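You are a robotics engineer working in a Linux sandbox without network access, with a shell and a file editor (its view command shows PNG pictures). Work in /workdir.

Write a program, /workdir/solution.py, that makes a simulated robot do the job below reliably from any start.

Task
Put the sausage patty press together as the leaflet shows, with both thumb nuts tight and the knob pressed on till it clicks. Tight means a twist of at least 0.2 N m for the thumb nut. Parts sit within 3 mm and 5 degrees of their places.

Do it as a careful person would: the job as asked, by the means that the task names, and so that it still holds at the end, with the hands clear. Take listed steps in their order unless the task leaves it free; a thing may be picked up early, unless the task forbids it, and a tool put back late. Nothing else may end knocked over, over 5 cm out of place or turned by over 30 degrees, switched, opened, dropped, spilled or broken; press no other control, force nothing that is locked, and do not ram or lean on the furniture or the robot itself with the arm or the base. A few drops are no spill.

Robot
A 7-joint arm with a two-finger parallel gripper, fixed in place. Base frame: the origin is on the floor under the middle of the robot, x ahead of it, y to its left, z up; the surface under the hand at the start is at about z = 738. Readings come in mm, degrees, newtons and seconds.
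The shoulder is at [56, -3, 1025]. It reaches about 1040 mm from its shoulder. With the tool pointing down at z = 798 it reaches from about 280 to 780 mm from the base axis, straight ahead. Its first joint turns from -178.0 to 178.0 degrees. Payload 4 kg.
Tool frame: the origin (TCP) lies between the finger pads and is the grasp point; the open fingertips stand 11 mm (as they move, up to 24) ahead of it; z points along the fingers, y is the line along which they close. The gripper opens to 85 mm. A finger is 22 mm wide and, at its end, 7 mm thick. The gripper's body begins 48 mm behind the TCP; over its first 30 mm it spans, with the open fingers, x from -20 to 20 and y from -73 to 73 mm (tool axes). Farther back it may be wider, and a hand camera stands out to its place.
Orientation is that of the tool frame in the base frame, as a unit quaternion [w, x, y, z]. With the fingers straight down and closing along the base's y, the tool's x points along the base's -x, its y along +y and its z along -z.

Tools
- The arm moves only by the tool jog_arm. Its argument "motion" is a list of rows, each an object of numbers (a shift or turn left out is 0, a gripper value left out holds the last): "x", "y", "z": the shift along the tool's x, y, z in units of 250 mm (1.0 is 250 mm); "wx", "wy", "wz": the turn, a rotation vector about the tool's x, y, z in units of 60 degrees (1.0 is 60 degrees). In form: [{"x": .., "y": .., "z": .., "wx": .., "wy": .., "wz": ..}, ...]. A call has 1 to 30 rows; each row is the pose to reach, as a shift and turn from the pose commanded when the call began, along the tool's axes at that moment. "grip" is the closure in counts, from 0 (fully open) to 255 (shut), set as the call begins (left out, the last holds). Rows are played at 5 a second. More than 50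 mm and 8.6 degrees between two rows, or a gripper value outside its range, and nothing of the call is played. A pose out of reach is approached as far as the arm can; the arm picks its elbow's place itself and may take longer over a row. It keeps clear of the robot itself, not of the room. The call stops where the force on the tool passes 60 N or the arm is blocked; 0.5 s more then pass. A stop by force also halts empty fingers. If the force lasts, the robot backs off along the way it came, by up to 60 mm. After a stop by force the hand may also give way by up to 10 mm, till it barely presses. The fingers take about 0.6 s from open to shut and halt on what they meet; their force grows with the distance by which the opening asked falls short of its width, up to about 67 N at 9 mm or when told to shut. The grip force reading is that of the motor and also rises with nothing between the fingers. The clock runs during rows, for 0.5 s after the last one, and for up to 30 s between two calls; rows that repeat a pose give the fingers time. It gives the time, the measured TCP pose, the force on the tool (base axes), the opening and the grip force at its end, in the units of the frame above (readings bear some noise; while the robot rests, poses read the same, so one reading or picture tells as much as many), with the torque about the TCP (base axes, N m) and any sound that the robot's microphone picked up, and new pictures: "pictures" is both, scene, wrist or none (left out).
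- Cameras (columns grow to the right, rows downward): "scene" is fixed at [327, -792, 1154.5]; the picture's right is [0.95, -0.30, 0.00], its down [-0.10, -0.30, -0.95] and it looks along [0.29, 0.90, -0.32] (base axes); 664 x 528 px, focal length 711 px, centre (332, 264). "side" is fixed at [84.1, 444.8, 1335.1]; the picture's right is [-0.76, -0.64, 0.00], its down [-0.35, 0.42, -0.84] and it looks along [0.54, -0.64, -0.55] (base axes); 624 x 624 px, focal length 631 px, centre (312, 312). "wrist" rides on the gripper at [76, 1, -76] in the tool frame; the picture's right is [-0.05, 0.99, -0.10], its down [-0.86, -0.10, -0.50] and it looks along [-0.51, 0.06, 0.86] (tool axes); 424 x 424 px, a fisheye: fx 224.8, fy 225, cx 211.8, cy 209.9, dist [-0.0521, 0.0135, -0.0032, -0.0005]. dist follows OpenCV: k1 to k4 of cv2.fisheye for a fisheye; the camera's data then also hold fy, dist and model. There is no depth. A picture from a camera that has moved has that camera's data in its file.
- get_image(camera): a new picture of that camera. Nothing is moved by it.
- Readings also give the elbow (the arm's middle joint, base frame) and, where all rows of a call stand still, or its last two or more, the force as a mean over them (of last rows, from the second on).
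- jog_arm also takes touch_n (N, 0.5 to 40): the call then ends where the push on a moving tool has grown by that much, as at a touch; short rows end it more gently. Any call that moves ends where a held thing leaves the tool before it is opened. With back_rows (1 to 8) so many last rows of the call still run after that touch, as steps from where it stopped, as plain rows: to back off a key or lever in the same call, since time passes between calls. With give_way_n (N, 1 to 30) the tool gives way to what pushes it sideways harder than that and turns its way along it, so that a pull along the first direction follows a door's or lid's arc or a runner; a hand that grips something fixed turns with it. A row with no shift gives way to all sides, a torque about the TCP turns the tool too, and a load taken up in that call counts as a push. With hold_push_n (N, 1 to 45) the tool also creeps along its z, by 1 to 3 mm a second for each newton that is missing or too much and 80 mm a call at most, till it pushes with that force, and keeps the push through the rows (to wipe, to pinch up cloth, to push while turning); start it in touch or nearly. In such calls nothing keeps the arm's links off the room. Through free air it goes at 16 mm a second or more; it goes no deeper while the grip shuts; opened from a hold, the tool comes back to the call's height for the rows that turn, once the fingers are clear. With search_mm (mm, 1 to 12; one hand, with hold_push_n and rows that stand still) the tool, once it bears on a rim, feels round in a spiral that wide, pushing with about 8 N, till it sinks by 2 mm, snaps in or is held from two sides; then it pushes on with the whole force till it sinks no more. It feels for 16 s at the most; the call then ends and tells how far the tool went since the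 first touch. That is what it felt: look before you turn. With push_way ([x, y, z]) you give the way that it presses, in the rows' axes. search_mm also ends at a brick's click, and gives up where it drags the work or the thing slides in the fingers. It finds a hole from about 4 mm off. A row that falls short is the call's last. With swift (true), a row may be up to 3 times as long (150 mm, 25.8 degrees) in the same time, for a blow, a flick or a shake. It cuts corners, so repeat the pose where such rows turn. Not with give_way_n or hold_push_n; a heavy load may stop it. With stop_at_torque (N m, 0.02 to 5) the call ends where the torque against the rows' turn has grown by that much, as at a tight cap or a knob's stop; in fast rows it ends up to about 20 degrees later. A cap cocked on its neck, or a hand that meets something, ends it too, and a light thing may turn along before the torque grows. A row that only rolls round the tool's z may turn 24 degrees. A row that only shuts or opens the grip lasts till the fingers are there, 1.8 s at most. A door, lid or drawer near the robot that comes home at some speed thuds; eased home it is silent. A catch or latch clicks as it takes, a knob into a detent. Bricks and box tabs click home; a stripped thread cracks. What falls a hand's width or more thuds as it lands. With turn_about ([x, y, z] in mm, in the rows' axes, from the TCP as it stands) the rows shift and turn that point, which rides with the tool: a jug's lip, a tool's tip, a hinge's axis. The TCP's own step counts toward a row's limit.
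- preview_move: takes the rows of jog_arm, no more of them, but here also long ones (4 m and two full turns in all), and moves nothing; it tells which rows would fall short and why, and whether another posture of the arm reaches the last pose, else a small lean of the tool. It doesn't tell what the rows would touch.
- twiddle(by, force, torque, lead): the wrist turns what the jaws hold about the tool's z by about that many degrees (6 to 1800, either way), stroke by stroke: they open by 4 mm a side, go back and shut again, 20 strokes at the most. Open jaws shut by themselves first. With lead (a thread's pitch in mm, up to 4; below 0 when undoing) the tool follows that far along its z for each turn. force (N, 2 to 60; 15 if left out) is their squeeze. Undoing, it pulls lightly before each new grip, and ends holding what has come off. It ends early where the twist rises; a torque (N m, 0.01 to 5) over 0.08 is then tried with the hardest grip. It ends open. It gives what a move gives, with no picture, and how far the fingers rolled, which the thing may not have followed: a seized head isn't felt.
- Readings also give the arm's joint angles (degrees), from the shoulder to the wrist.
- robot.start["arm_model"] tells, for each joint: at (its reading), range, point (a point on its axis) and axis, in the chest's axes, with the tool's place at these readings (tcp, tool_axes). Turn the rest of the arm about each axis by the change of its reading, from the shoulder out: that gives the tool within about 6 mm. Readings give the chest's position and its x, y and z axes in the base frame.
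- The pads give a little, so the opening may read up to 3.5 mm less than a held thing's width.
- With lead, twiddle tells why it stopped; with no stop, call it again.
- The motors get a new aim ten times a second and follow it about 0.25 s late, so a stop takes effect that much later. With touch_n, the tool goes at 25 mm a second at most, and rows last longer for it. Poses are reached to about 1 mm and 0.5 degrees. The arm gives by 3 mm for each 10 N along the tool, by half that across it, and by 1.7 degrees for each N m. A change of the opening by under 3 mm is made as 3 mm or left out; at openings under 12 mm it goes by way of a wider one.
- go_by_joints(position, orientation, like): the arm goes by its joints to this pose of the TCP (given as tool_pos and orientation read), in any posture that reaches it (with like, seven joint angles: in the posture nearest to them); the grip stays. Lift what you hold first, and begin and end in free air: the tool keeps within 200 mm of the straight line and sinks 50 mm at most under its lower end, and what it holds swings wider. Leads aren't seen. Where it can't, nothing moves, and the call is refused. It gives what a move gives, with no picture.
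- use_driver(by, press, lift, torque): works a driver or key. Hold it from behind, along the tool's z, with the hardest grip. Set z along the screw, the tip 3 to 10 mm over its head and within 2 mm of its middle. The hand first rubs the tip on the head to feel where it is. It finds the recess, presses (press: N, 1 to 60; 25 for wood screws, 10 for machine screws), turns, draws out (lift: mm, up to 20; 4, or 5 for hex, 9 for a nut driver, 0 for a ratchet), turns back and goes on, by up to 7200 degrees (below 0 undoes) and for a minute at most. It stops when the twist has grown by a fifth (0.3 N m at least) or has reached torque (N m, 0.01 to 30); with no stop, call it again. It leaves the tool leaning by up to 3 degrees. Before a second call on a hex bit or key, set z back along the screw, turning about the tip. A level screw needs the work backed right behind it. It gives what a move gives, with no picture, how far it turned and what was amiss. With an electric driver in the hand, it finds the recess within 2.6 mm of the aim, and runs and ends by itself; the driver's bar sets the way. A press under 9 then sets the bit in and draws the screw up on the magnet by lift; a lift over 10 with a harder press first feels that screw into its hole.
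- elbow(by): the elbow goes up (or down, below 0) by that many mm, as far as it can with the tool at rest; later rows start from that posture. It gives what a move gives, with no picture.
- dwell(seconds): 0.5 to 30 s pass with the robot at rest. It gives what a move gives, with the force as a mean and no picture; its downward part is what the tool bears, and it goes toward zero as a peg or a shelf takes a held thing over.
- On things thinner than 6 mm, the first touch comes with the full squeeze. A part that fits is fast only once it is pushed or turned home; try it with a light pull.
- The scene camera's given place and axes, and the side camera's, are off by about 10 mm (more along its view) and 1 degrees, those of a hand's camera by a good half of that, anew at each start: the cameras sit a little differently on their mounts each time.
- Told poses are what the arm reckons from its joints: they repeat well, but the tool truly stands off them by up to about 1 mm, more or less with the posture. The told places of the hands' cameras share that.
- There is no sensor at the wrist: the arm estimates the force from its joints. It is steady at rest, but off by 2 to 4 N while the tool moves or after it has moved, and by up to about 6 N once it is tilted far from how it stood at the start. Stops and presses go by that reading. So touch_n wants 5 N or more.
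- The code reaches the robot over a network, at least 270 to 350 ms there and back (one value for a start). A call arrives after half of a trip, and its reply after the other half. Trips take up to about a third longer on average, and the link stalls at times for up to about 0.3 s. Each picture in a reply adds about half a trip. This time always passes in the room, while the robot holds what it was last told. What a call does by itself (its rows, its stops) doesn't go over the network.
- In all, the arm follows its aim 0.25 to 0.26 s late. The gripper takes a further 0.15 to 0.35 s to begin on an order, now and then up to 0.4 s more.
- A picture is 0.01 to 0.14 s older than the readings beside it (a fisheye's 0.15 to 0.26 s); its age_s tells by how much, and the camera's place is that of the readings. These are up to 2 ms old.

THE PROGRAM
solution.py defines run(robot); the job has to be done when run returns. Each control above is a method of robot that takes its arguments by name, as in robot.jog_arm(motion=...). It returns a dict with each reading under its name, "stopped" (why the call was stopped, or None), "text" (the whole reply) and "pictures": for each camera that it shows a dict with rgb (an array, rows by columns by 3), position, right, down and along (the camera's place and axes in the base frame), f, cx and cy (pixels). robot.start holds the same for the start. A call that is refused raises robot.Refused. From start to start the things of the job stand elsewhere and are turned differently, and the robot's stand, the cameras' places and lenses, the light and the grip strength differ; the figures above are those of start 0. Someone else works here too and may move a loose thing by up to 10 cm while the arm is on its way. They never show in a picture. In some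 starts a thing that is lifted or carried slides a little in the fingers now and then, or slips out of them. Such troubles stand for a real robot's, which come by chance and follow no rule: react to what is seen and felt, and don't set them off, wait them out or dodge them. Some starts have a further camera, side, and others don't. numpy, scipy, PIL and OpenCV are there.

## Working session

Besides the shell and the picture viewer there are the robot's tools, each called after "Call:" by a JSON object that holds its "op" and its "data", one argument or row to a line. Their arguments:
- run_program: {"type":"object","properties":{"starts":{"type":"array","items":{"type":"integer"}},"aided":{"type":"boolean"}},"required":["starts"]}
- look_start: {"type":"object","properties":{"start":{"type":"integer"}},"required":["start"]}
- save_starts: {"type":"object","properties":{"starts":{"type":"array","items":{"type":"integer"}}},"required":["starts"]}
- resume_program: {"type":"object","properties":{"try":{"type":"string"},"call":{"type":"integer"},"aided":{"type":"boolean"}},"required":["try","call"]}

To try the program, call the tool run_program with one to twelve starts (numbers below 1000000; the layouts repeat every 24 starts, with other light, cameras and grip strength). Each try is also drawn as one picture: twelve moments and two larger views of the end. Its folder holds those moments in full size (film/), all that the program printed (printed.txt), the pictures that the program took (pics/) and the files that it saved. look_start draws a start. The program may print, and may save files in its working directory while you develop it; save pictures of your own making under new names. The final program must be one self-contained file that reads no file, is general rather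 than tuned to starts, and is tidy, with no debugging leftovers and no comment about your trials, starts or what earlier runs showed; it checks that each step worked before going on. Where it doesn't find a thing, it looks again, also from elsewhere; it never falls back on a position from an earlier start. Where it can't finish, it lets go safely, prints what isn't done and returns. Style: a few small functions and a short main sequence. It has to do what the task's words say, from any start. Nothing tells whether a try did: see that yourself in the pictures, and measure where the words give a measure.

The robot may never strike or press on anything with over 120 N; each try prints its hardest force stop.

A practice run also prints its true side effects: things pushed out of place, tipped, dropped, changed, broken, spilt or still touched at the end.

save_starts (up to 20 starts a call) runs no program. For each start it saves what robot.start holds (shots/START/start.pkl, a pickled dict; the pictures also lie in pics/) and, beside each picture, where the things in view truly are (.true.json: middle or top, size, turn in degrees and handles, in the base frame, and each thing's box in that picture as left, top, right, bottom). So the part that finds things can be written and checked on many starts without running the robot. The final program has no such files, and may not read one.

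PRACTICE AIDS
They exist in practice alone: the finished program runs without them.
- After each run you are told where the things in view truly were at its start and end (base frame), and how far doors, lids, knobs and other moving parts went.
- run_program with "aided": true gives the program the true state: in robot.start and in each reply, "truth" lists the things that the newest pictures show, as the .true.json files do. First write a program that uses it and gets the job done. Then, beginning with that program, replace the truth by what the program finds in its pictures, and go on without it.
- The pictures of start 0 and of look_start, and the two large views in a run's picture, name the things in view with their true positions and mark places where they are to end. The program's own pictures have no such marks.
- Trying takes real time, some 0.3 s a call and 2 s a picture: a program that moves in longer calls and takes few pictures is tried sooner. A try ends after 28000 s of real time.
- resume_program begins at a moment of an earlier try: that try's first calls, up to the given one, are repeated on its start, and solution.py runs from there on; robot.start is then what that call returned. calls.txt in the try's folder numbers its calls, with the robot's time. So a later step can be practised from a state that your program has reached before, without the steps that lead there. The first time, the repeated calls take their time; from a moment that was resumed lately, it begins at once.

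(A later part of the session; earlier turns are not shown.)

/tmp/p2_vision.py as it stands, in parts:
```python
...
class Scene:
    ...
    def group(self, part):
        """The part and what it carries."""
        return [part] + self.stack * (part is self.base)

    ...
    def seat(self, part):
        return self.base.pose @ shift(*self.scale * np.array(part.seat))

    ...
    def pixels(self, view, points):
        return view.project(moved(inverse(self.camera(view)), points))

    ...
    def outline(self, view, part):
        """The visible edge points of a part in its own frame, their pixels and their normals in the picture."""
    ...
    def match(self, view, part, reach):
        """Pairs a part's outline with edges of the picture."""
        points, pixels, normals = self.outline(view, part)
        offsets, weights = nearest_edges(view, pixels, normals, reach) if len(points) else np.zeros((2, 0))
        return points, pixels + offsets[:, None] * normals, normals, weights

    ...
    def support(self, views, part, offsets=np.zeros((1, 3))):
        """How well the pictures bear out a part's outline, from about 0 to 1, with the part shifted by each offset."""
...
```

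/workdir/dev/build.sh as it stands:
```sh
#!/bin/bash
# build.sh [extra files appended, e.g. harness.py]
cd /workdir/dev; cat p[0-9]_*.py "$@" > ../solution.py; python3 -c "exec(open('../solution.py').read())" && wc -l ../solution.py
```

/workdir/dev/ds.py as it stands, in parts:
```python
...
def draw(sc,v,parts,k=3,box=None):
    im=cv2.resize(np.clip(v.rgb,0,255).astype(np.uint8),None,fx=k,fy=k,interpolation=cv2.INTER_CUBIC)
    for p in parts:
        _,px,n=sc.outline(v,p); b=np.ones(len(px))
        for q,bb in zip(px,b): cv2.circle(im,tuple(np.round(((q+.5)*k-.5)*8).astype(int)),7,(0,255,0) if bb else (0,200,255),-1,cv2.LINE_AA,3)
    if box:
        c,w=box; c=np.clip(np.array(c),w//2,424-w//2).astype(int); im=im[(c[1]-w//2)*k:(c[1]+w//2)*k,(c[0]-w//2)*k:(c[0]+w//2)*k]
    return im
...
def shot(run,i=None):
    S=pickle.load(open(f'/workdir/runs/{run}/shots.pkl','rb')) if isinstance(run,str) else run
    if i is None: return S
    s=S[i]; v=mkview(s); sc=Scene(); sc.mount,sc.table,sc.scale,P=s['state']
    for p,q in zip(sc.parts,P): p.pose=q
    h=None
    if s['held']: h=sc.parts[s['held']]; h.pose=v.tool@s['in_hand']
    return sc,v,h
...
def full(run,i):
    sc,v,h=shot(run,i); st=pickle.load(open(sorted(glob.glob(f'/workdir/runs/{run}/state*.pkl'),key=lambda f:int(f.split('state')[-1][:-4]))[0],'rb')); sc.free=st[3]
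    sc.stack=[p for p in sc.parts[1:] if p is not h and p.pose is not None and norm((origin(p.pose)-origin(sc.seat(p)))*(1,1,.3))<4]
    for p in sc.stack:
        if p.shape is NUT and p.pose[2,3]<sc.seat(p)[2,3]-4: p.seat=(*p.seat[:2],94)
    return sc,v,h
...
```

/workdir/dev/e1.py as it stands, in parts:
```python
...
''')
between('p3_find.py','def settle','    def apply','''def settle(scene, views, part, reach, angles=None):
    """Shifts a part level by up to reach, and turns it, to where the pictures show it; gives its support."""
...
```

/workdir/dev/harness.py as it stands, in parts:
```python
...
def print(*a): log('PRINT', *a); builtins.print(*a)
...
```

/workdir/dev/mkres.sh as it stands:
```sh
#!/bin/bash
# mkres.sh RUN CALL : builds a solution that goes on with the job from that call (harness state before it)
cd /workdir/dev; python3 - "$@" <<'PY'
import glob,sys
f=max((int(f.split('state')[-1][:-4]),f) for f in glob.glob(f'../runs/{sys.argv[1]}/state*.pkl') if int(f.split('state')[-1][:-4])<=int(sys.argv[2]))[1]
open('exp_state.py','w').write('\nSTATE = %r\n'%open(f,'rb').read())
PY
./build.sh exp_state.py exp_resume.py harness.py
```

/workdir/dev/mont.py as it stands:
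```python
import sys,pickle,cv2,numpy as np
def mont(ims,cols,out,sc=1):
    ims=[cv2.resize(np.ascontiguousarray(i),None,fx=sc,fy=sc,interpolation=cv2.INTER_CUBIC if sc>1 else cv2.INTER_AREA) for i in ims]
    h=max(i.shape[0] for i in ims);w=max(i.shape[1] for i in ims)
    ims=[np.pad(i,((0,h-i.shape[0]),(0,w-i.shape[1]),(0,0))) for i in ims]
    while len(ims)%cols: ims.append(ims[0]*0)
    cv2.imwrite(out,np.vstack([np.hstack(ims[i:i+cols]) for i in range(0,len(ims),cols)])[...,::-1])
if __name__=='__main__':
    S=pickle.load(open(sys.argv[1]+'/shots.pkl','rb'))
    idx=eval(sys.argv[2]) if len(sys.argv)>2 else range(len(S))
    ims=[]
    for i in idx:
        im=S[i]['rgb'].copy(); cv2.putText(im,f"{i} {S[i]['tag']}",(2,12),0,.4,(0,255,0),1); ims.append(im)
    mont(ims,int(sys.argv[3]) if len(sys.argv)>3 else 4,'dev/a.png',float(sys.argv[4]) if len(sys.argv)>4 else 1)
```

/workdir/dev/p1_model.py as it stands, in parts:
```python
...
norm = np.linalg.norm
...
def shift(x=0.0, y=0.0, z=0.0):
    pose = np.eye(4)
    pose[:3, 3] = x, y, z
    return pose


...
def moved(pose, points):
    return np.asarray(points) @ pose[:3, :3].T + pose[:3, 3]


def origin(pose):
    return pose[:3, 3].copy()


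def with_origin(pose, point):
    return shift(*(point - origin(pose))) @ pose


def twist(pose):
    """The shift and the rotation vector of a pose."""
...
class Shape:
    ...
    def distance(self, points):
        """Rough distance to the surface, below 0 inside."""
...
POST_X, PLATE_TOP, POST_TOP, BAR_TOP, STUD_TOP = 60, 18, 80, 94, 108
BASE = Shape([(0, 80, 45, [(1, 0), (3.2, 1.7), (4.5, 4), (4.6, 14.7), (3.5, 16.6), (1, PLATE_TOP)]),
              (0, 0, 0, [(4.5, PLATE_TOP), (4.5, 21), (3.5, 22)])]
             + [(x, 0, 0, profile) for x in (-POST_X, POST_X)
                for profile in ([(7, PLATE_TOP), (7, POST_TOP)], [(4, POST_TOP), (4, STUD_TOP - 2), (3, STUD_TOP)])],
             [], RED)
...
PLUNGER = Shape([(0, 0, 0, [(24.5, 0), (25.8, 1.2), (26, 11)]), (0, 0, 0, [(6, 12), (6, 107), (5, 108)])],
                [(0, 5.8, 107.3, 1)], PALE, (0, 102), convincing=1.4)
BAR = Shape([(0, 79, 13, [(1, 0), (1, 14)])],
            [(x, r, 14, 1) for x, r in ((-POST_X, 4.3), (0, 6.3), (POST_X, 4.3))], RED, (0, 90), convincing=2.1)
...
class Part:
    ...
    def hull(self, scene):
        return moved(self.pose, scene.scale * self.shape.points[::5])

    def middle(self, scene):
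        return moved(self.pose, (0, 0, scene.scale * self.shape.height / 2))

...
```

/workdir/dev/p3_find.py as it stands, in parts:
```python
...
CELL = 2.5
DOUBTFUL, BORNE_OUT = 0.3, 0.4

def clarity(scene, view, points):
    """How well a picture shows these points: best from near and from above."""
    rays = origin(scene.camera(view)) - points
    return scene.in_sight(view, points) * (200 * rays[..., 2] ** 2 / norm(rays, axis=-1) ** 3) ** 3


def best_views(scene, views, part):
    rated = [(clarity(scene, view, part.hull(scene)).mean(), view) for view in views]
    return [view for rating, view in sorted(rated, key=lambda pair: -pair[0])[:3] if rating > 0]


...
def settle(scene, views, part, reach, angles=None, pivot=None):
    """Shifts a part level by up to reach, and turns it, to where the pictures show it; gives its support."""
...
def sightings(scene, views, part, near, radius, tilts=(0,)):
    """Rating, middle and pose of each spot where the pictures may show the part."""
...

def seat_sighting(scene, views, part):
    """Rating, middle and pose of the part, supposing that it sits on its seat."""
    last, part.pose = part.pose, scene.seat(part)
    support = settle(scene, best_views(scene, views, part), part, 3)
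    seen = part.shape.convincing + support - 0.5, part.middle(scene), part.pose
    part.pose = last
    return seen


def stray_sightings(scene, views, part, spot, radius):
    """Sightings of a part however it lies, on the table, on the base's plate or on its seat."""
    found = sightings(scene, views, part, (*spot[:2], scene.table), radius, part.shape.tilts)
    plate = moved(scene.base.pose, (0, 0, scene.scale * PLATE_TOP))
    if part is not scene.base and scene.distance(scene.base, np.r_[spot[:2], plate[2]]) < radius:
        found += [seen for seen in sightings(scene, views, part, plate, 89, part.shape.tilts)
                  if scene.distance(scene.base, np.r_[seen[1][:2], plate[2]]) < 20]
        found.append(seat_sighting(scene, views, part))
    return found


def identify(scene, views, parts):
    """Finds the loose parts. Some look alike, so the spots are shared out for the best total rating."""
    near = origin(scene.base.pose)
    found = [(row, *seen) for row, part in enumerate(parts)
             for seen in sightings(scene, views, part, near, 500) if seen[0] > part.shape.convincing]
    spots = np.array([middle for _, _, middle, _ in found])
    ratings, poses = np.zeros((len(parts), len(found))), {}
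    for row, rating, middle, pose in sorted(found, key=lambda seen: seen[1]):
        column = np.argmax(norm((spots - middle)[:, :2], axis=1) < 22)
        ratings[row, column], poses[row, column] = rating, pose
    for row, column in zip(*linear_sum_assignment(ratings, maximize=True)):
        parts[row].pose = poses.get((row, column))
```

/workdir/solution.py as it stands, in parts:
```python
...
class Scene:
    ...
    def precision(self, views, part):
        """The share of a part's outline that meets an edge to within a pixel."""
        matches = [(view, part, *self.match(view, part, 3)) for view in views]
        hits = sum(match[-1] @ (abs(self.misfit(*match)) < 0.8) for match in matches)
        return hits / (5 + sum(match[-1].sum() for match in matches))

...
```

```bash
cd /workdir; sed -n 87,112p runs/053_start7/log.txt | cut -c1-220; cat dev/ds.py
```

```text
  PRINT DROP plunger [-1.  3.]
  PRINT Trying again: dropped.
  > let_go call 210
   #212 jog_arm t 432 {'grip': 255} [549.6, 327.0, 965.1] F [-0.4, -1.3, -1.3] T [0.08, 0.01, 0.17] gap 0.0 j [ 8.8 79.3 -0.1] None   
  > search plunger call 214
   sight plunger v52 3s TRUE [([552.0, 323.0, 827.0], 0)]
   sight plunger v52 2s TRUE [([552.0, 323.0, 827.0], 0)]
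   settle plunger v52 0.45->0.47 d(tool) [0.2 0.4 0.1] rot 0.0 err [-0.4  0.   0.7] tilt 0.0/0 
   sight plunger v56 0s TRUE [([552.0, 323.0, 827.0], 0)]
   sight plunger v56 3s TRUE [([552.0, 323.0, 827.0], 0)]
   settle plunger v56 0.38->0.37 d(tool) [ 0.3 -0.   0.1] rot 0.0 err [-0.3  0.2  0.7] tilt 0.0/0 
   sight plunger v61 12s TRUE [([552.0, 323.0, 827.0], 0)]
   sight plunger v61 2s TRUE [([552.0, 323.0, 827.0], 0)]
   settle plunger v61 0.48->0.48 d(tool) [0.4 0.3 0.1] rot 0.0 err [-0.2  0.1  0.7] tilt 0.0/0 
   sight plunger v65 1s TRUE [([552.0, 323.0, 827.0], 0)]
   sight plunger v65 3s TRUE [([552.0, 323.0, 827.0], 0)]
   settle plunger v65 0.37->0.38 d(tool) [0.4 0.2 0.1] rot 0.0 err [-0.5  0.1  0.7] tilt 0.0/0 
  PRINT Trying again: the plunger is nowhere to be seen.
  > let_go call 260
  > search plunger call 262
   sight plunger v67 3s TRUE [([552.0, 323.0, 827.0], 0)]
   sight plunger v67 2s TRUE [([552.0, 323.0, 827.0], 0)]
   settle plunger v67 0.34->0.32 d(tool) [0.1 0.4 0. ] rot 0.0 err [-0.5  0.1  0.7] tilt 0.0/0 
   sight plunger v71 0s TRUE [([552.0, 323.0, 827.0], 0)]
   sight plunger v71 3s TRUE [([552.0, 323.0, 827.0], 0)]
   settle plunger v71 0.32->0.36 d(tool) [0.3 0.1 0.1] rot 0.0 err [-0.4  0.2  0.7] tilt 0.0/0 
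import glob,pickle,json,sys,time
sys.path.insert(0,'/workdir/dev')
from mont import mont
for f in sorted(glob.glob('/workdir/dev/p[0-9]_*.py')): exec(compile(open(f).read(),f,'exec'))
np.set_printoptions(precision=2,suppress=True,linewidth=170)
NAMES={'press base':'BASE','grooved disc':'DISC','patty ring':'RING','plunger':'PLUNGER','cross bar':'BAR','thumb nut':'NUT','press knob':'KNOB'}
def mkview(s):
    T=shift(*s['p']); T[:3,:3]=s['R']; v=View(s,T,s['gap']); v.tag=s['tag']; v.truth=s['truth']; return v
def load(n):
    d=glob.glob(f'/workdir/runs/0[01][90]_start{n}')[0]
    V=[mkview(s) for s in pickle.load(open(d+'/shots.pkl','rb'))]
    T={}
    for c in('scene','side','wrist'):
        for t in json.load(open(f'/workdir/shots/{n}/pics/000_{c}.true.json'))['things']:
            if t['name'] in NAMES: T[(t['name'],tuple(t['centre']))]=t
    return V,sorted(T.values(),key=lambda t:list(NAMES).index(t['name']))
def draw(sc,v,parts,k=3,box=None):
    im=cv2.resize(np.clip(v.rgb,0,255).astype(np.uint8),None,fx=k,fy=k,interpolation=cv2.INTER_CUBIC)
    for p in parts:
        _,px,n=sc.outline(v,p); b=np.ones(len(px))
        for q,bb in zip(px,b): cv2.circle(im,tuple(np.round(((q+.5)*k-.5)*8).astype(int)),7,(0,255,0) if bb else (0,200,255),-1,cv2.LINE_AA,3)
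    if box:
        c,w=box; c=np.clip(np.array(c),w//2,424-w//2).astype(int); im=im[(c[1]-w//2)*k:(c[1]+w//2)*k,(c[0]-w//2)*k:(c[0]+w//2)*k]
    return im
def init(T):
    sc=Scene(); sc.table=T[0]['foot_top_z'][0]; sc.scale=T[0]['size'][0]/170
    for t,p in zip(T,sc.parts):
        p.pose=shift(*t['centre'][:2],sc.table)@turn(z=t['yaw'])
    return sc
def shot(run,i=None):
    S=pickle.load(open(f'/workdir/runs/{run}/shots.pkl','rb')) if isinstance(run,str) else run
    if i is None: return S
    s=S[i]; v=mkview(s); sc=Scene(); sc.mount,sc.table,sc.scale,P=s['state']
    for p,q in zip(sc.parts,P): p.pose=q
    h=None
    if s['held']: h=sc.parts[s['held']]; h.pose=v.tool@s['in_hand']
    return sc,v,h
def show(run,idx,cols=4,k=1):
    S=shot(run); ims=[]
    for i in idx:
        sc,v,h=shot(S,i); im=draw(sc,v,sc.others(),2); cv2.putText(im,f'{i} {v.tag}',(4,24),0,.9,(0,255,0),2); ims.append(im)
    mont(ims,cols,'/workdir/dev/a.png',k/2)
def full(run,i):
    sc,v,h=shot(run,i); st=pickle.load(open(sorted(glob.glob(f'/workdir/runs/{run}/state*.pkl'),key=lambda f:int(f.split('state')[-1][:-4]))[0],'rb')); sc.free=st[3]
    sc.stack=[p for p in sc.parts[1:] if p is not h and p.pose is not None and norm((origin(p.pose)-origin(sc.seat(p)))*(1,1,.3))<4]
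    for p in sc.stack:
        if p.shape is NUT and p.pose[2,3]<sc.seat(p)[2,3]-4: p.seat=(*p.seat[:2],94)
    return sc,v,h
def calib(n):
    V,T=load(n); sc=Scene(); sc.mount,sc.table,sc.scale,P=pickle.load(open('/workdir/dev/cal.pkl','rb'))[n]
    for p,q in zip(sc.parts,P): p.pose=q
    sc.free=ConvexHull(np.vstack([SHOULDER]+[p.hull(sc) for p in sc.parts])[:,:2]).equations
    return sc,V
```

```bash
cd /workdir/dev; cat > t39.py <<'E'
from ds import *
S=shot('053_start7'); ims=[]
for i in range(51,57):
    sc,v,h=full('053_start7',i); p=sc.parts[3]; p.pose=sc.seat(p)
    print(i, sc.support([v],p), len(sc.outline(v,p)[0]), clarity(sc,v,p.hull(sc)).mean())
    c=sc.pixels(v,p.middle(sc)[None])[0]
    ims.append(draw(sc,v,[p],3,(c,160)))
mont(ims,3,'a.png',1)
E
python3 t39.py
```

```text
51 [0.4] 23 0.3561615956692217
52 [0.39] 24 0.3512487919601679
53 [0.1] 22 0.3684763754304972
54 [0.5] 40 0.32089597458335123
55 [0.31] 39 0.32153759025658907
56 [0.23] 20 0.3174641535725339
```

View /workdir/dev/a.png

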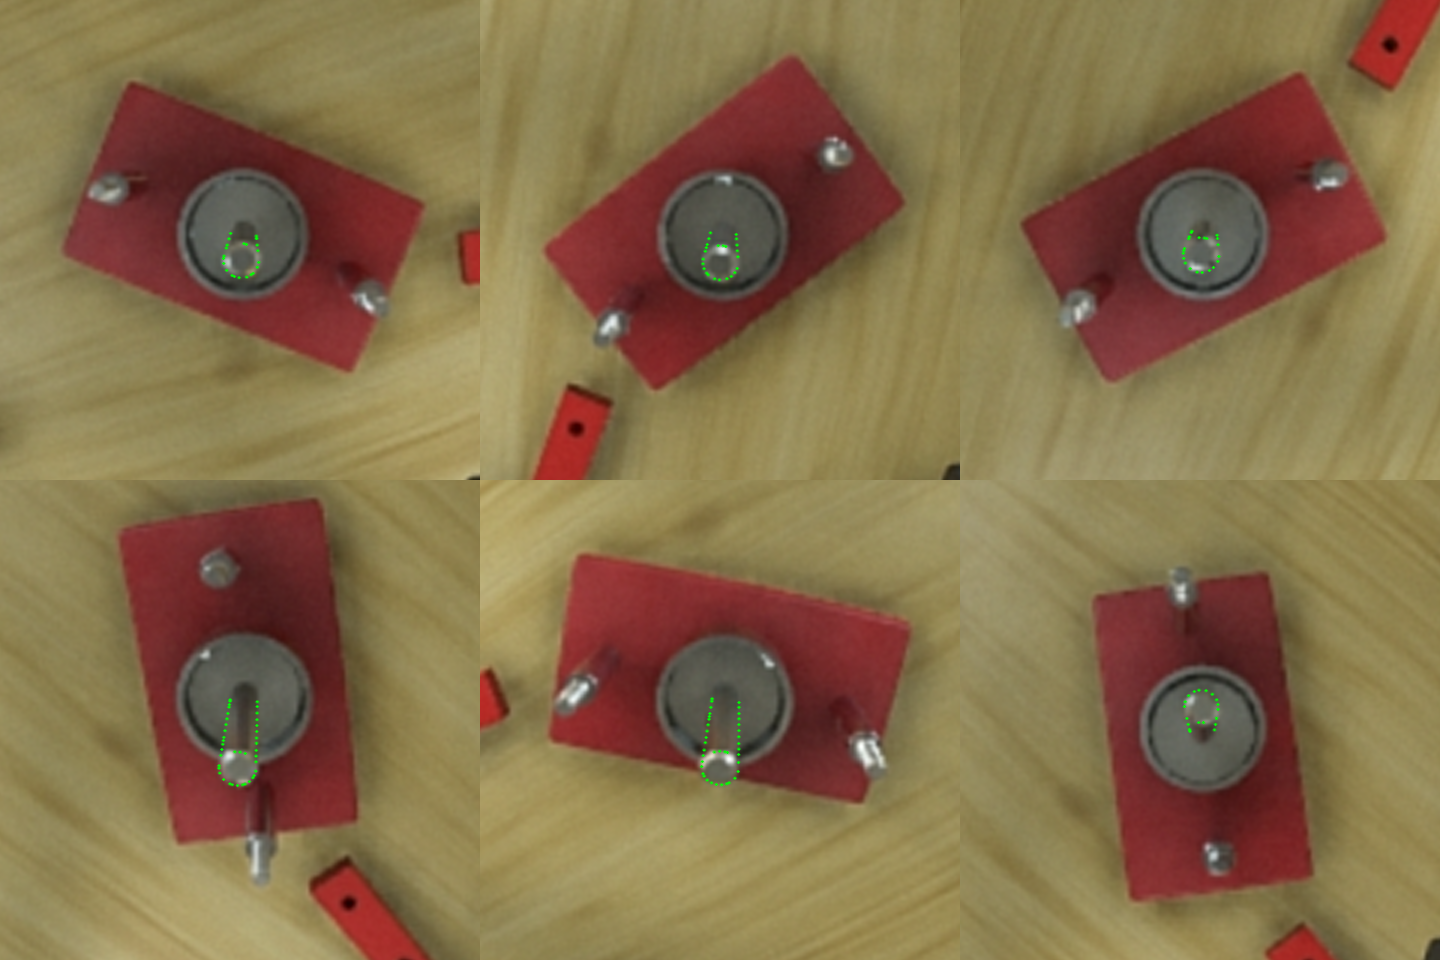

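```bash
cd /workdir/dev; cat > t40.py <<'E'
from ds import *
import collections
# seat support in search / sweep views, part truly seated or not
res=collections.defaultdict(list)
for d in sorted(glob.glob('/workdir/runs/05[23]_*')):
    run=d.split('/')[-1]
    try: S=shot(run)
    except Exception: continue
    for i,s in enumerate(S):
        if s['tag']!='insert' or s['held']: continue
        sc,v,h=shot(S,i)
        k=max(j for j,p in enumerate(sc.parts) if j==0 or norm(origin(p.pose-sc.seat(p)))<.5)
        if k==0: continue
        p=sc.parts[k]
        res[p.name,'on'].append(settle(sc,[v],p,3))
        if k<7:
            p.pose=sc.seat(p); q=sc.parts[k+1]; q.pose=sc.seat(q); res[q.name,'off'].append(settle(sc,[v],q,3))
for k in sorted(res): print(k,np.sort(res[k]).round(2))
E
python3 t40.py
```

```text
('cross bar', 'off') [0.03 0.04 0.04 0.04 0.06 0.11 0.11 0.12 0.12 0.17 0.23 0.26]
('cross bar', 'on') [0.59 0.63 0.65 0.66 0.66 0.67 0.67 0.7  0.72 0.72 0.73 0.74]
('first thumb nut', 'off') [0.02 0.05 0.05 0.05 0.05 0.06 0.06 0.11 0.15 0.17 0.21 0.25]
('first thumb nut', 'on') [0.69 0.7  0.73 0.74 0.74 0.76 0.77 0.78 0.78 0.79 0.81 0.82]
('grooved disc', 'on') [0.85 0.85 0.86 0.87 0.89 0.89 0.89 0.9  0.9  0.91 0.91 0.91]
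('knob', 'off') [-0.08 -0.07 -0.06 -0.04 -0.03  0.    0.    0.01  0.05  0.09  0.12  0.14]
('knob', 'on') [0.74 0.74 0.77 0.77 0.77 0.79 0.79 0.8  0.8  0.81 0.82 0.82]
('patty ring', 'off') [0.27 0.32 0.35 0.36 0.36 0.41 0.43 0.43 0.43 0.45 0.46 0.48]
('patty ring', 'on') [0.69 0.72 0.73 0.73 0.73 0.75 0.77 0.77 0.78 0.78 0.8  0.82]
('plunger', 'off') [-0.16 -0.12 -0.11 -0.1  -0.1  -0.09 -0.03  0.01  0.01  0.01  0.05  0.06]
('plunger', 'on') [0.47 0.52 0.54 0.56 0.56 0.56 0.59 0.61 0.63 0.65 0.68 0.75]
('second thumb nut', 'off') [-0.04 -0.02  0.    0.    0.    0.1   0.11  0.15  0.16  0.2   0.24  0.26]
('second thumb nut', 'on') [0.73 0.73 0.74 0.74 0.74 0.75 0.76 0.79 0.8  0.81 0.83 0.84]
```

```bash
cd /workdir; cat > dev/t41.py <<'E'
import glob,re,collections,numpy as np
res=collections.defaultdict(list)
for f in sorted(glob.glob('/workdir/runs/0[2-5]*/log.txt')):
    L=open(f).read().split('\n')
    for a,b in zip(L,L[1:]):
        m=re.match(r' *settle (.*) v\d+ (\S+)->(\S+) .*?(err \[(.*?)\])?( tilt.*)?$',b)
        if a.strip().startswith('sight') and m and m.group(1) in a and m.group(1)!='base':
            e=m.group(5)
            st='?' if not e else 'on' if np.linalg.norm([float(x) for x in e.split()])<4 else 'off'
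            res[m.group(1).split()[-1],st].append(float(m.group(3)))
for k in sorted(res): v=np.sort(res[k]); print(k,len(v),v[-14:] if k[1]!='on' else v)
E
python3 dev/t41.py
```

```text
('bar', '?') 55 [0.9  0.9  0.9  0.9  0.9  0.91 0.91 0.91 0.91 0.92 0.92 0.92 0.93 0.93]
('bar', 'off') 127 [0.42 0.43 0.43 0.43 0.43 0.43 0.43 0.43 0.43 0.44 0.45 0.46 0.47 0.59]
('bar', 'on') 10 [0.88 0.89 0.9  0.91 0.91 0.91 0.92 0.92 0.92 0.93]
('disc', '?') 57 [0.92 0.92 0.93 0.93 0.93 0.93 0.93 0.94 0.94 0.95 0.95 0.95 0.95 0.95]
('disc', 'off') 15 [-0.02 -0.01  0.01  0.02  0.03  0.03  0.04  0.04  0.05  0.06  0.07  0.09
  0.09  0.83]
('disc', 'on') 11 [0.73 0.79 0.79 0.86 0.9  0.91 0.91 0.93 0.93 0.94 0.94]
('knob', '?') 58 [0.92 0.92 0.92 0.92 0.93 0.93 0.93 0.93 0.93 0.93 0.93 0.93 0.94 0.94]
('knob', 'off') 57 [0.1  0.1  0.11 0.11 0.11 0.11 0.11 0.11 0.11 0.11 0.11 0.12 0.12 0.13]
('knob', 'on') 3 [0.92 0.93 0.94]
('nut', '?') 112 [0.91 0.91 0.91 0.91 0.91 0.92 0.92 0.92 0.92 0.92 0.92 0.92 0.92 0.92]
('nut', 'off') 63 [0.45 0.47 0.47 0.48 0.49 0.5  0.5  0.5  0.5  0.51 0.51 0.51 0.52 0.55]
('nut', 'on') 5 [0.53 0.82 0.85 0.88 0.92]
('plunger', '?') 44 [0.02 0.03 0.03 0.06 0.08 0.08 0.11 0.14 0.52 0.54 0.64 0.65 0.65 0.66]
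('plunger', 'off') 10 [-0.27 -0.21 -0.16 -0.15 -0.12 -0.04  0.04  0.08  0.22  0.35]
('plunger', 'on') 34 [0.29 0.32 0.35 0.36 0.36 0.37 0.37 0.38 0.39 0.4  0.41 0.42 0.43 0.44
 0.45 0.47 0.47 0.48 0.48 0.49 0.49 0.54 0.58 0.6  0.6  0.62 0.63 0.63
 0.66 0.66 0.66 0.67 0.67 0.69]
('ring', '?') 34 [0.8  0.8  0.8  0.81 0.82 0.82 0.82 0.83 0.83 0.83 0.84 0.84 0.85 0.86]
('ring', 'off') 16 [0.32 0.33 0.34 0.35 0.37 0.38 0.4  0.44 0.46 0.47 0.47 0.49 0.5  0.51]
('ring', 'on') 15 [0.81 0.81 0.81 0.82 0.82 0.82 0.83 0.83 0.83 0.85 0.85 0.85 0.87 0.9
 0.93]
```

```bash
cd /workdir; for s in 3 6; do awk '/DROP/{c++} c>=1' runs/053_start$s/log.txt | cut -c1-200 | head -14; grep -m1 "^ *table" runs/053_start$s/log.txt | cut -c1-200; done
```

```text
  PRINT DROP first thumb nut [ 6. 18.]
  PRINT Trying again: dropped.
  > let_go call 170
   #172 jog_arm t 320 {'grip': 255} [563.1, -132.1, 916.7] F [-0.2, 0.0, -0.4] T [0.02, -0.02, -0.06] gap 0.0 j [  7.8  59.7 -13.1] None   
  > search first thumb nut call 174
   sight first thumb nut v44 4s TRUE [([567.0, -131.0, 837.0], 0), ([465.0, 143.0, 748.0], 0)]
   sight first thumb nut v44 2s TRUE [([567.0, -131.0, 837.0], 0), ([465.0, 143.0, 748.0], 0)]
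   settle first thumb nut v44 0.14->0.16 d(tool) [-1.3 -2.1 -0.3] rot 0.0 err [ -7.8 -17.5   8.4] tilt 0.0/0 
   sight first thumb nut v48 1s TRUE [([567.0, -131.0, 837.0], 0), ([465.0, 143.0, 748.0], 0)]
   sight first thumb nut v48 3s TRUE [([567.0, -131.0, 837.0], 0), ([465.0, 143.0, 748.0], 0)]
   settle first thumb nut v48 0.04->0.08 d(tool) [1.6 0.8 0.4] rot 0.0 err [-11.1 -20.1   8.4] tilt 0.0/0 
   sight first thumb nut v53 9s 1.76(0.42) [ 861 -557  756] t90; 1.62(0.40) [355 178 756] t90; 1.46(0.50) [ 390 -538  756] t90; 1.38(0.40) [ 383 -545  750] t0; TRUE [([567.0, -131.0, 837.0], 0), ([465
   sight first thumb nut v53 3s TRUE [([567.0, -131.0, 837.0], 0), ([465.0, 143.0, 748.0], 0)]
   settle first thumb nut v53 0.15->0.18 d(tool) [-0.9 -2.  -0.2] rot 0.0 err [ -7.8 -17.8   8.4] tilt 0.0/0 
 table 742.0505418524608 scale 0.9423060025530453 [ 8.4  5.8 -3.5  0.4 -0.1  0.2] [array([ 585. , -101.5]), array([ 478.3, -286.5]), array([746.7,  54.2]), array([582.7,  80.2]), array([ 726.3, -165.3
  PRINT DROP first thumb nut [-32.   7.]
  PRINT Trying again: dropped.
  > let_go call 255
   #257 jog_arm t 478 {'grip': 255} [678.0, 255.1, 926.2] F [0.8, -0.3, 0.5] T [0.1, 0.05, 0.09] gap 0.0 j [ 3.8 80.5 -2.6] None   
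  > search first thumb nut call 259
   sight first thumb nut v65 7s TRUE [([559.0, 428.0, 757.0], 0), ([687.0, 254.0, 847.0], 0)]
   sight first thumb nut v65 2s 1.71(0.42) [683 252 775] t0; TRUE [([559.0, 428.0, 757.0], 0), ([687.0, 254.0, 847.0], 0)]
   settle first thumb nut v65 0.16->0.16 d(tool) [ 2.1 -1.4  0.6] rot 0.0 err [26.7 -6.8  7.5] tilt 0.0/0 
   sight first thumb nut v69 1s TRUE [([559.0, 428.0, 757.0], 0), ([687.0, 254.0, 847.0], 0)]
   sight first thumb nut v69 3s TRUE [([559.0, 428.0, 757.0], 0), ([687.0, 254.0, 847.0], 0)]
   settle first thumb nut v69 0.08->0.16 d(tool) [ 4.1 -1.5  0. ] rot 0.0 err [27.4 -3.6  7.5] tilt 0.0/0 
   sight first thumb nut v73 1s TRUE [([559.0, 428.0, 757.0], 0), ([687.0, 254.0, 847.0], 0)]
   sight first thumb nut v73 3s 1.30(0.43) [685 251 781] t90; TRUE [([559.0, 428.0, 757.0], 0), ([687.0, 254.0, 847.0], 0)]
   settle first thumb nut v73 0.12->0.16 d(tool) [ 2.2 -0.5  0.5] rot 0.0 err [24.6 -8.8  7.5] tilt 0.0/0 
 table 750.5576279288441 scale 0.9472318785324645 [-0.2  7.1  7.6 -0.3  0.3  0.1] [array([658.3, 269.3]), array([776.6,  29. ]), array([ 522.2, -105.3]), array([660.3, 369.6]), array([659.5,  49.2]), 
```

```bash
cd /workdir/dev; python3 - <<'E'
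s=open('p3_find.py').read()
a=s.index('def seat_sighting'); b=s.index('def identify')
s=s[:a]+'''def seat_sighting(scene, views, part):
    """Rating, middle and pose of the part, supposing that it sits on its seat. There the plunger shows only its rod."""
    last, part.pose = part.pose, scene.seat(part)
    needed = DOUBTFUL if part.shape is PLUNGER else PLAIN
    support = settle(scene, best_views(scene, views, part), part, 3)
    seen = part.shape.convincing + support - needed, part.middle(scene), part.pose
    part.pose = last
    return seen


def stray_sightings(scene, views, part, spot, radius):
    """Sightings of a part however it lies: on the table, on the base's plate, on the cross bar or on its seat."""
    found = sightings(scene, views, part, (*spot[:2], scene.table), radius, part.shape.tilts)
    if part is scene.base or scene.distance(scene.base, np.r_[spot[:2], scene.table]) > radius:
        return found
    heights = {BASE: PLATE_TOP, BAR: BAR.height}
    for shelf in (other for other in scene.group(scene.base) if other.shape in heights):
        top = moved(shelf.pose, (0, 0, scene.scale * heights[shelf.shape]))
        found += [seen for seen in sightings(scene, views, part, top, 89, part.shape.tilts)
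                  if scene.distance(shelf, np.r_[seen[1][:2], top[2]]) < 20]
    return found + [seat_sighting(scene, views, part)]


'''+s[b:]
s=s.replace("DOUBTFUL, BORNE_OUT = 0.3, 0.4","DOUBTFUL, BORNE_OUT, PLAIN = 0.3, 0.4, 0.6")
open('p3_find.py','w').write(s)
s=open('p1_model.py').read()
s=s.replace('''def with_origin(pose, point):
    return shift(*(point - origin(pose))) @ pose


''','')
open('p1_model.py','w').write(s)
s=open('exp_drop.py').read()
open('exp_drop.py','w').write('''
def with_origin(pose, point):
    return shift(*(point - origin(pose))) @ pose
'''+s)
E
grep -n with_origin p*.py; cat exp_resume.py; ./mkres.sh 053_start3 172
```

```text
def run(robot):
    import pickle
    job = Job(robot); sc = job.scene; job.arm.call("dwell", seconds=0.5); job.arm.aim = job.arm.pose
    sc.mount, sc.table, sc.scale, sc.free, P = pickle.loads(STATE)
    for p, (q, on) in zip(sc.parts, P):
        p.pose = q
        if on: sc.stack.append(p)
    try:
        for part in job.scene.parts[1:]:
            if part in sc.stack: continue
            job.put_on(part)
            if part.shape is NUT:
                job.persist(job.tighten, part)
            if part.shape is KNOB:
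                job.persist(job.press, part)
        job.persist(job.inspect)
    except Trouble as trouble:
        print('NOT DONE', trouble)
    job.withdraw()
1271 ../solution.py
```

Call:
{"op": "resume_program", "data": {
  "try": "runs/053_start3",
  "call": 172
}}

```text
start 3: the program ran to its end; ended at 1156 s after 203 calls; force stops 0; side effects: none; picture: runs/054_start3/film.png
truly, at the start (base frame, mm): press base middle [585.0, -101.0, 791.0], turned -119.0 degrees; grooved disc middle [478.0, -286.0, 747.0], turned -68.0 degrees; patty ring middle [747.0, 56.0, 757.0], turned 122.0 degrees; plunger middle [582.0, 82.0, 791.0], turned 169.0 degrees; cross bar middle [726.0, -164.0, 747.0], turned -121.0 degrees; thumb nut middle [447.0, -108.0, 748.0], turned -23.0 degrees; thumb nut middle [465.0, 143.0, 748.0], turned 18.0 degrees; press knob middle [629.0, -257.0, 757.0], turned 66.0 degrees
truly, at the end (base frame, mm): press base middle [585.0, -101.0, 791.0], turned -119.0 degrees; grooved disc middle [585.0, -100.0, 764.0], turned -112.0 degrees; patty ring middle [585.0, -101.0, 774.0], turned 167.0 degrees; plunger middle [585.0, -100.0, 821.0], turned 139.0 degrees; cross bar middle [585.0, -100.0, 823.0], turned -120.0 degrees; thumb nut middle [557.0, -150.0, 837.0], turned -138.0 degrees; thumb nut middle [613.0, -52.0, 837.0], turned 34.0 degrees; press knob middle [585.0, -100.0, 877.0], turned -39.0 degrees; sausage patty middle [576.0, -337.0, 751.0], turned -173.0 degrees; sausage patty middle [652.0, -362.0, 751.0], turned -103.0 degrees; biscuit bottom middle [553.0, -409.0, 751.0], turned 162.0 degrees; leaflet middle [905.0, -66.0, 871.0], turned -93.0 degrees; small sheet pan middle [641.0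, -398.0, 744.0], turned -108.0 degrees
```

```bash
cd /workdir; cut -c1-190 runs/054_start3/log.txt | head -24; cd dev; ./mkres.sh 053_start7 212
```

```text
 > put_on first thumb nut call 1
  > pick first thumb nut call 1
   settle first thumb nut v0 -0.05->0.12 d(tool) [-0.5 -8.5  0. ] rot 0.0  
   > search first thumb nut call 5
    sight first thumb nut v2 3s 1.34(0.44) [ 518 -160  756] t90; 1.28(0.40) [542 -69 756] t90; 1.19(0.44) [ 574 -186  756] t90; TRUE []
    sight first thumb nut v2 2s TRUE []
    sight first thumb nut v2 2s 2.40(0.73) [ 567 -132  838] t0; 1.92(0.51) [ 569 -132  838] t180; 1.70(0.40) [ 565 -131  844] t90; TRUE []
    settle first thumb nut v2 -0.02->0.18 d(tool) [-3.1 -3.1 -0.8] rot 0.0  
    sight first thumb nut v6 0s TRUE []
    sight first thumb nut v6 3s TRUE []
    sight first thumb nut v6 3s 2.31(0.72) [ 567 -132  838] t0; 1.66(0.36) [ 566 -131  838] t180; TRUE []
    settle first thumb nut v6 0.04->0.09 d(tool) [1.9 2.7 0.5] rot 0.0  
    settle first thumb nut v6 0.71->0.72 d(tool) [-0.  -0.1 -0. ] rot 0.0  
   settle first thumb nut v7 0.67->0.70 d(tool) [ 0.2  0.3 -0. ] rot 0.0  
   #31 jog_arm t 391 {'grip': 255} [567.5, -131.6, 856.7] F [1.8, -0.7, 0.1] T [0.15, 0.2, -0.14] gap 27.4 j [ 4.1 54.9 77.4] None   
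   settle first thumb nut v8 0.57->0.58 d(tool) [-0.5  0.5 -0. ] rot 0.0  
   settle first thumb nut v8 0.15->0.19 d(tool) [-3.9  1.1 -0. ] rot 0.0  
   settle first thumb nut v9 0.70->0.70 d(tool) [ 0.1 -0.   0. ] rot 0.0  | was 
  > insert call 36
   settle first thumb nut v10 0.63->0.74 d(tool) [ 0.8  0.  -0. ] rot 0.0  | was 
   settle base v10 0.77->0.78 d(tool) [-0.2  0.1 -0. ] rot 0.1  
   settle first thumb nut v11 0.72->0.72 d(tool) [-0.3 -0.1  0. ] rot 0.0  | was 
   settle base v11 0.72->0.73 d(tool) [-0.4 -0.3  0. ] rot 0.1  
   #44 jog_arm t 409 {'touch_n': 7} [557.8, -150.1, 864.1] F [1.7, -1.1, -1.0] T [0.12, 0.23, 0.0] gap 27.4 j [25.4 57.2  2.8] stopped in row 7: the force on the tool changed by as much a   
1271 ../solution.py
```

Call:
{"op": "resume_program", "data": {
  "try": "runs/053_start7",
  "call": 212
}}

```text
start 7: the program ran to its end; ended at 1310 s after 262 calls; force stops 0; side effects: none; picture: runs/055_start7/film.png
truly, at the start (base frame, mm): press base middle [552.0, 323.0, 797.0], turned 45.0 degrees; grooved disc middle [670.0, 60.0, 751.0], turned -112.0 degrees; patty ring middle [735.0, 101.0, 762.0], turned -119.0 degrees; plunger middle [729.0, 404.0, 797.0], turned -163.0 degrees; cross bar middle [472.0, 148.0, 752.0], turned -105.0 degrees; thumb nut middle [783.0, 248.0, 753.0], turned -105.0 degrees; thumb nut middle [690.0, 170.0, 753.0], turned 148.0 degrees; press knob middle [506.0, 518.0, 762.0], turned 85.0 degrees
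truly, at the end (base frame, mm): press base middle [552.0, 323.0, 797.0], turned 44.0 degrees; grooved disc middle [552.0, 323.0, 768.0], turned -37.0 degrees; patty ring middle [553.0, 324.0, 779.0], turned -122.0 degrees; plunger middle [552.0, 323.0, 827.0], turned -177.0 degrees; cross bar middle [552.0, 323.0, 828.0], turned -135.0 degrees; thumb nut middle [593.0, 364.0, 843.0], turned -82.0 degrees; thumb nut middle [510.0, 283.0, 843.0], turned 158.0 degrees; press knob middle [552.0, 323.0, 884.0], turned -171.0 degrees; sausage patty middle [575.0, -42.0, 755.0], turned -162.0 degrees
```

```bash
cd /workdir/dev; python3 - <<'E'
s=open('p3_find.py').read()
s=s.replace('''    rated = [(clarity(scene, view, part.hull(scene)).mean(), view) for view in views]
    return [view for rating, view in sorted(rated, key=lambda pair: -pair[0])[:3] if rating > 0]
''','''    return sorted(views, key=lambda view: -clarity(scene, view, part.hull(scene)).mean())[:3]
''')
open('p3_find.py','w').write(s)
E
cat > t42.py <<'E'
from ds import *
sc,v,h=full('053_start7',52); p=sc.parts[5]
for q in (shift(-900,0,2000),shift(3000,3000,740)):
    p.pose=q; V=best_views(sc,[v,v],p); print(len(V),settle(sc,V,p,3),sc.precision(V,p))
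E
python3 t42.py; ./build.sh; cd ..; awk 'length>120' solution.py; python3 - <<'E'
import ast,re
s=open('/workdir/solution.py').read(); t=ast.parse(s)
names=[n.name for n in ast.walk(t) if isinstance(n,(ast.FunctionDef,ast.ClassDef))]+[x.id for n in t.body if isinstance(n,ast.Assign) for x in ast.walk(n.targets[0]) if isinstance(x,ast.Name)]
print([n for n in names if len(re.findall(r'\b'+n+r'\b',s))<2])
E
python3 -m pyflakes solution.py 2>&1 | head
```

```text
2 0.0 0.0
2 0.0 0.0
1171 ../solution.py
[]
python3.13: No module named pyflakes
```

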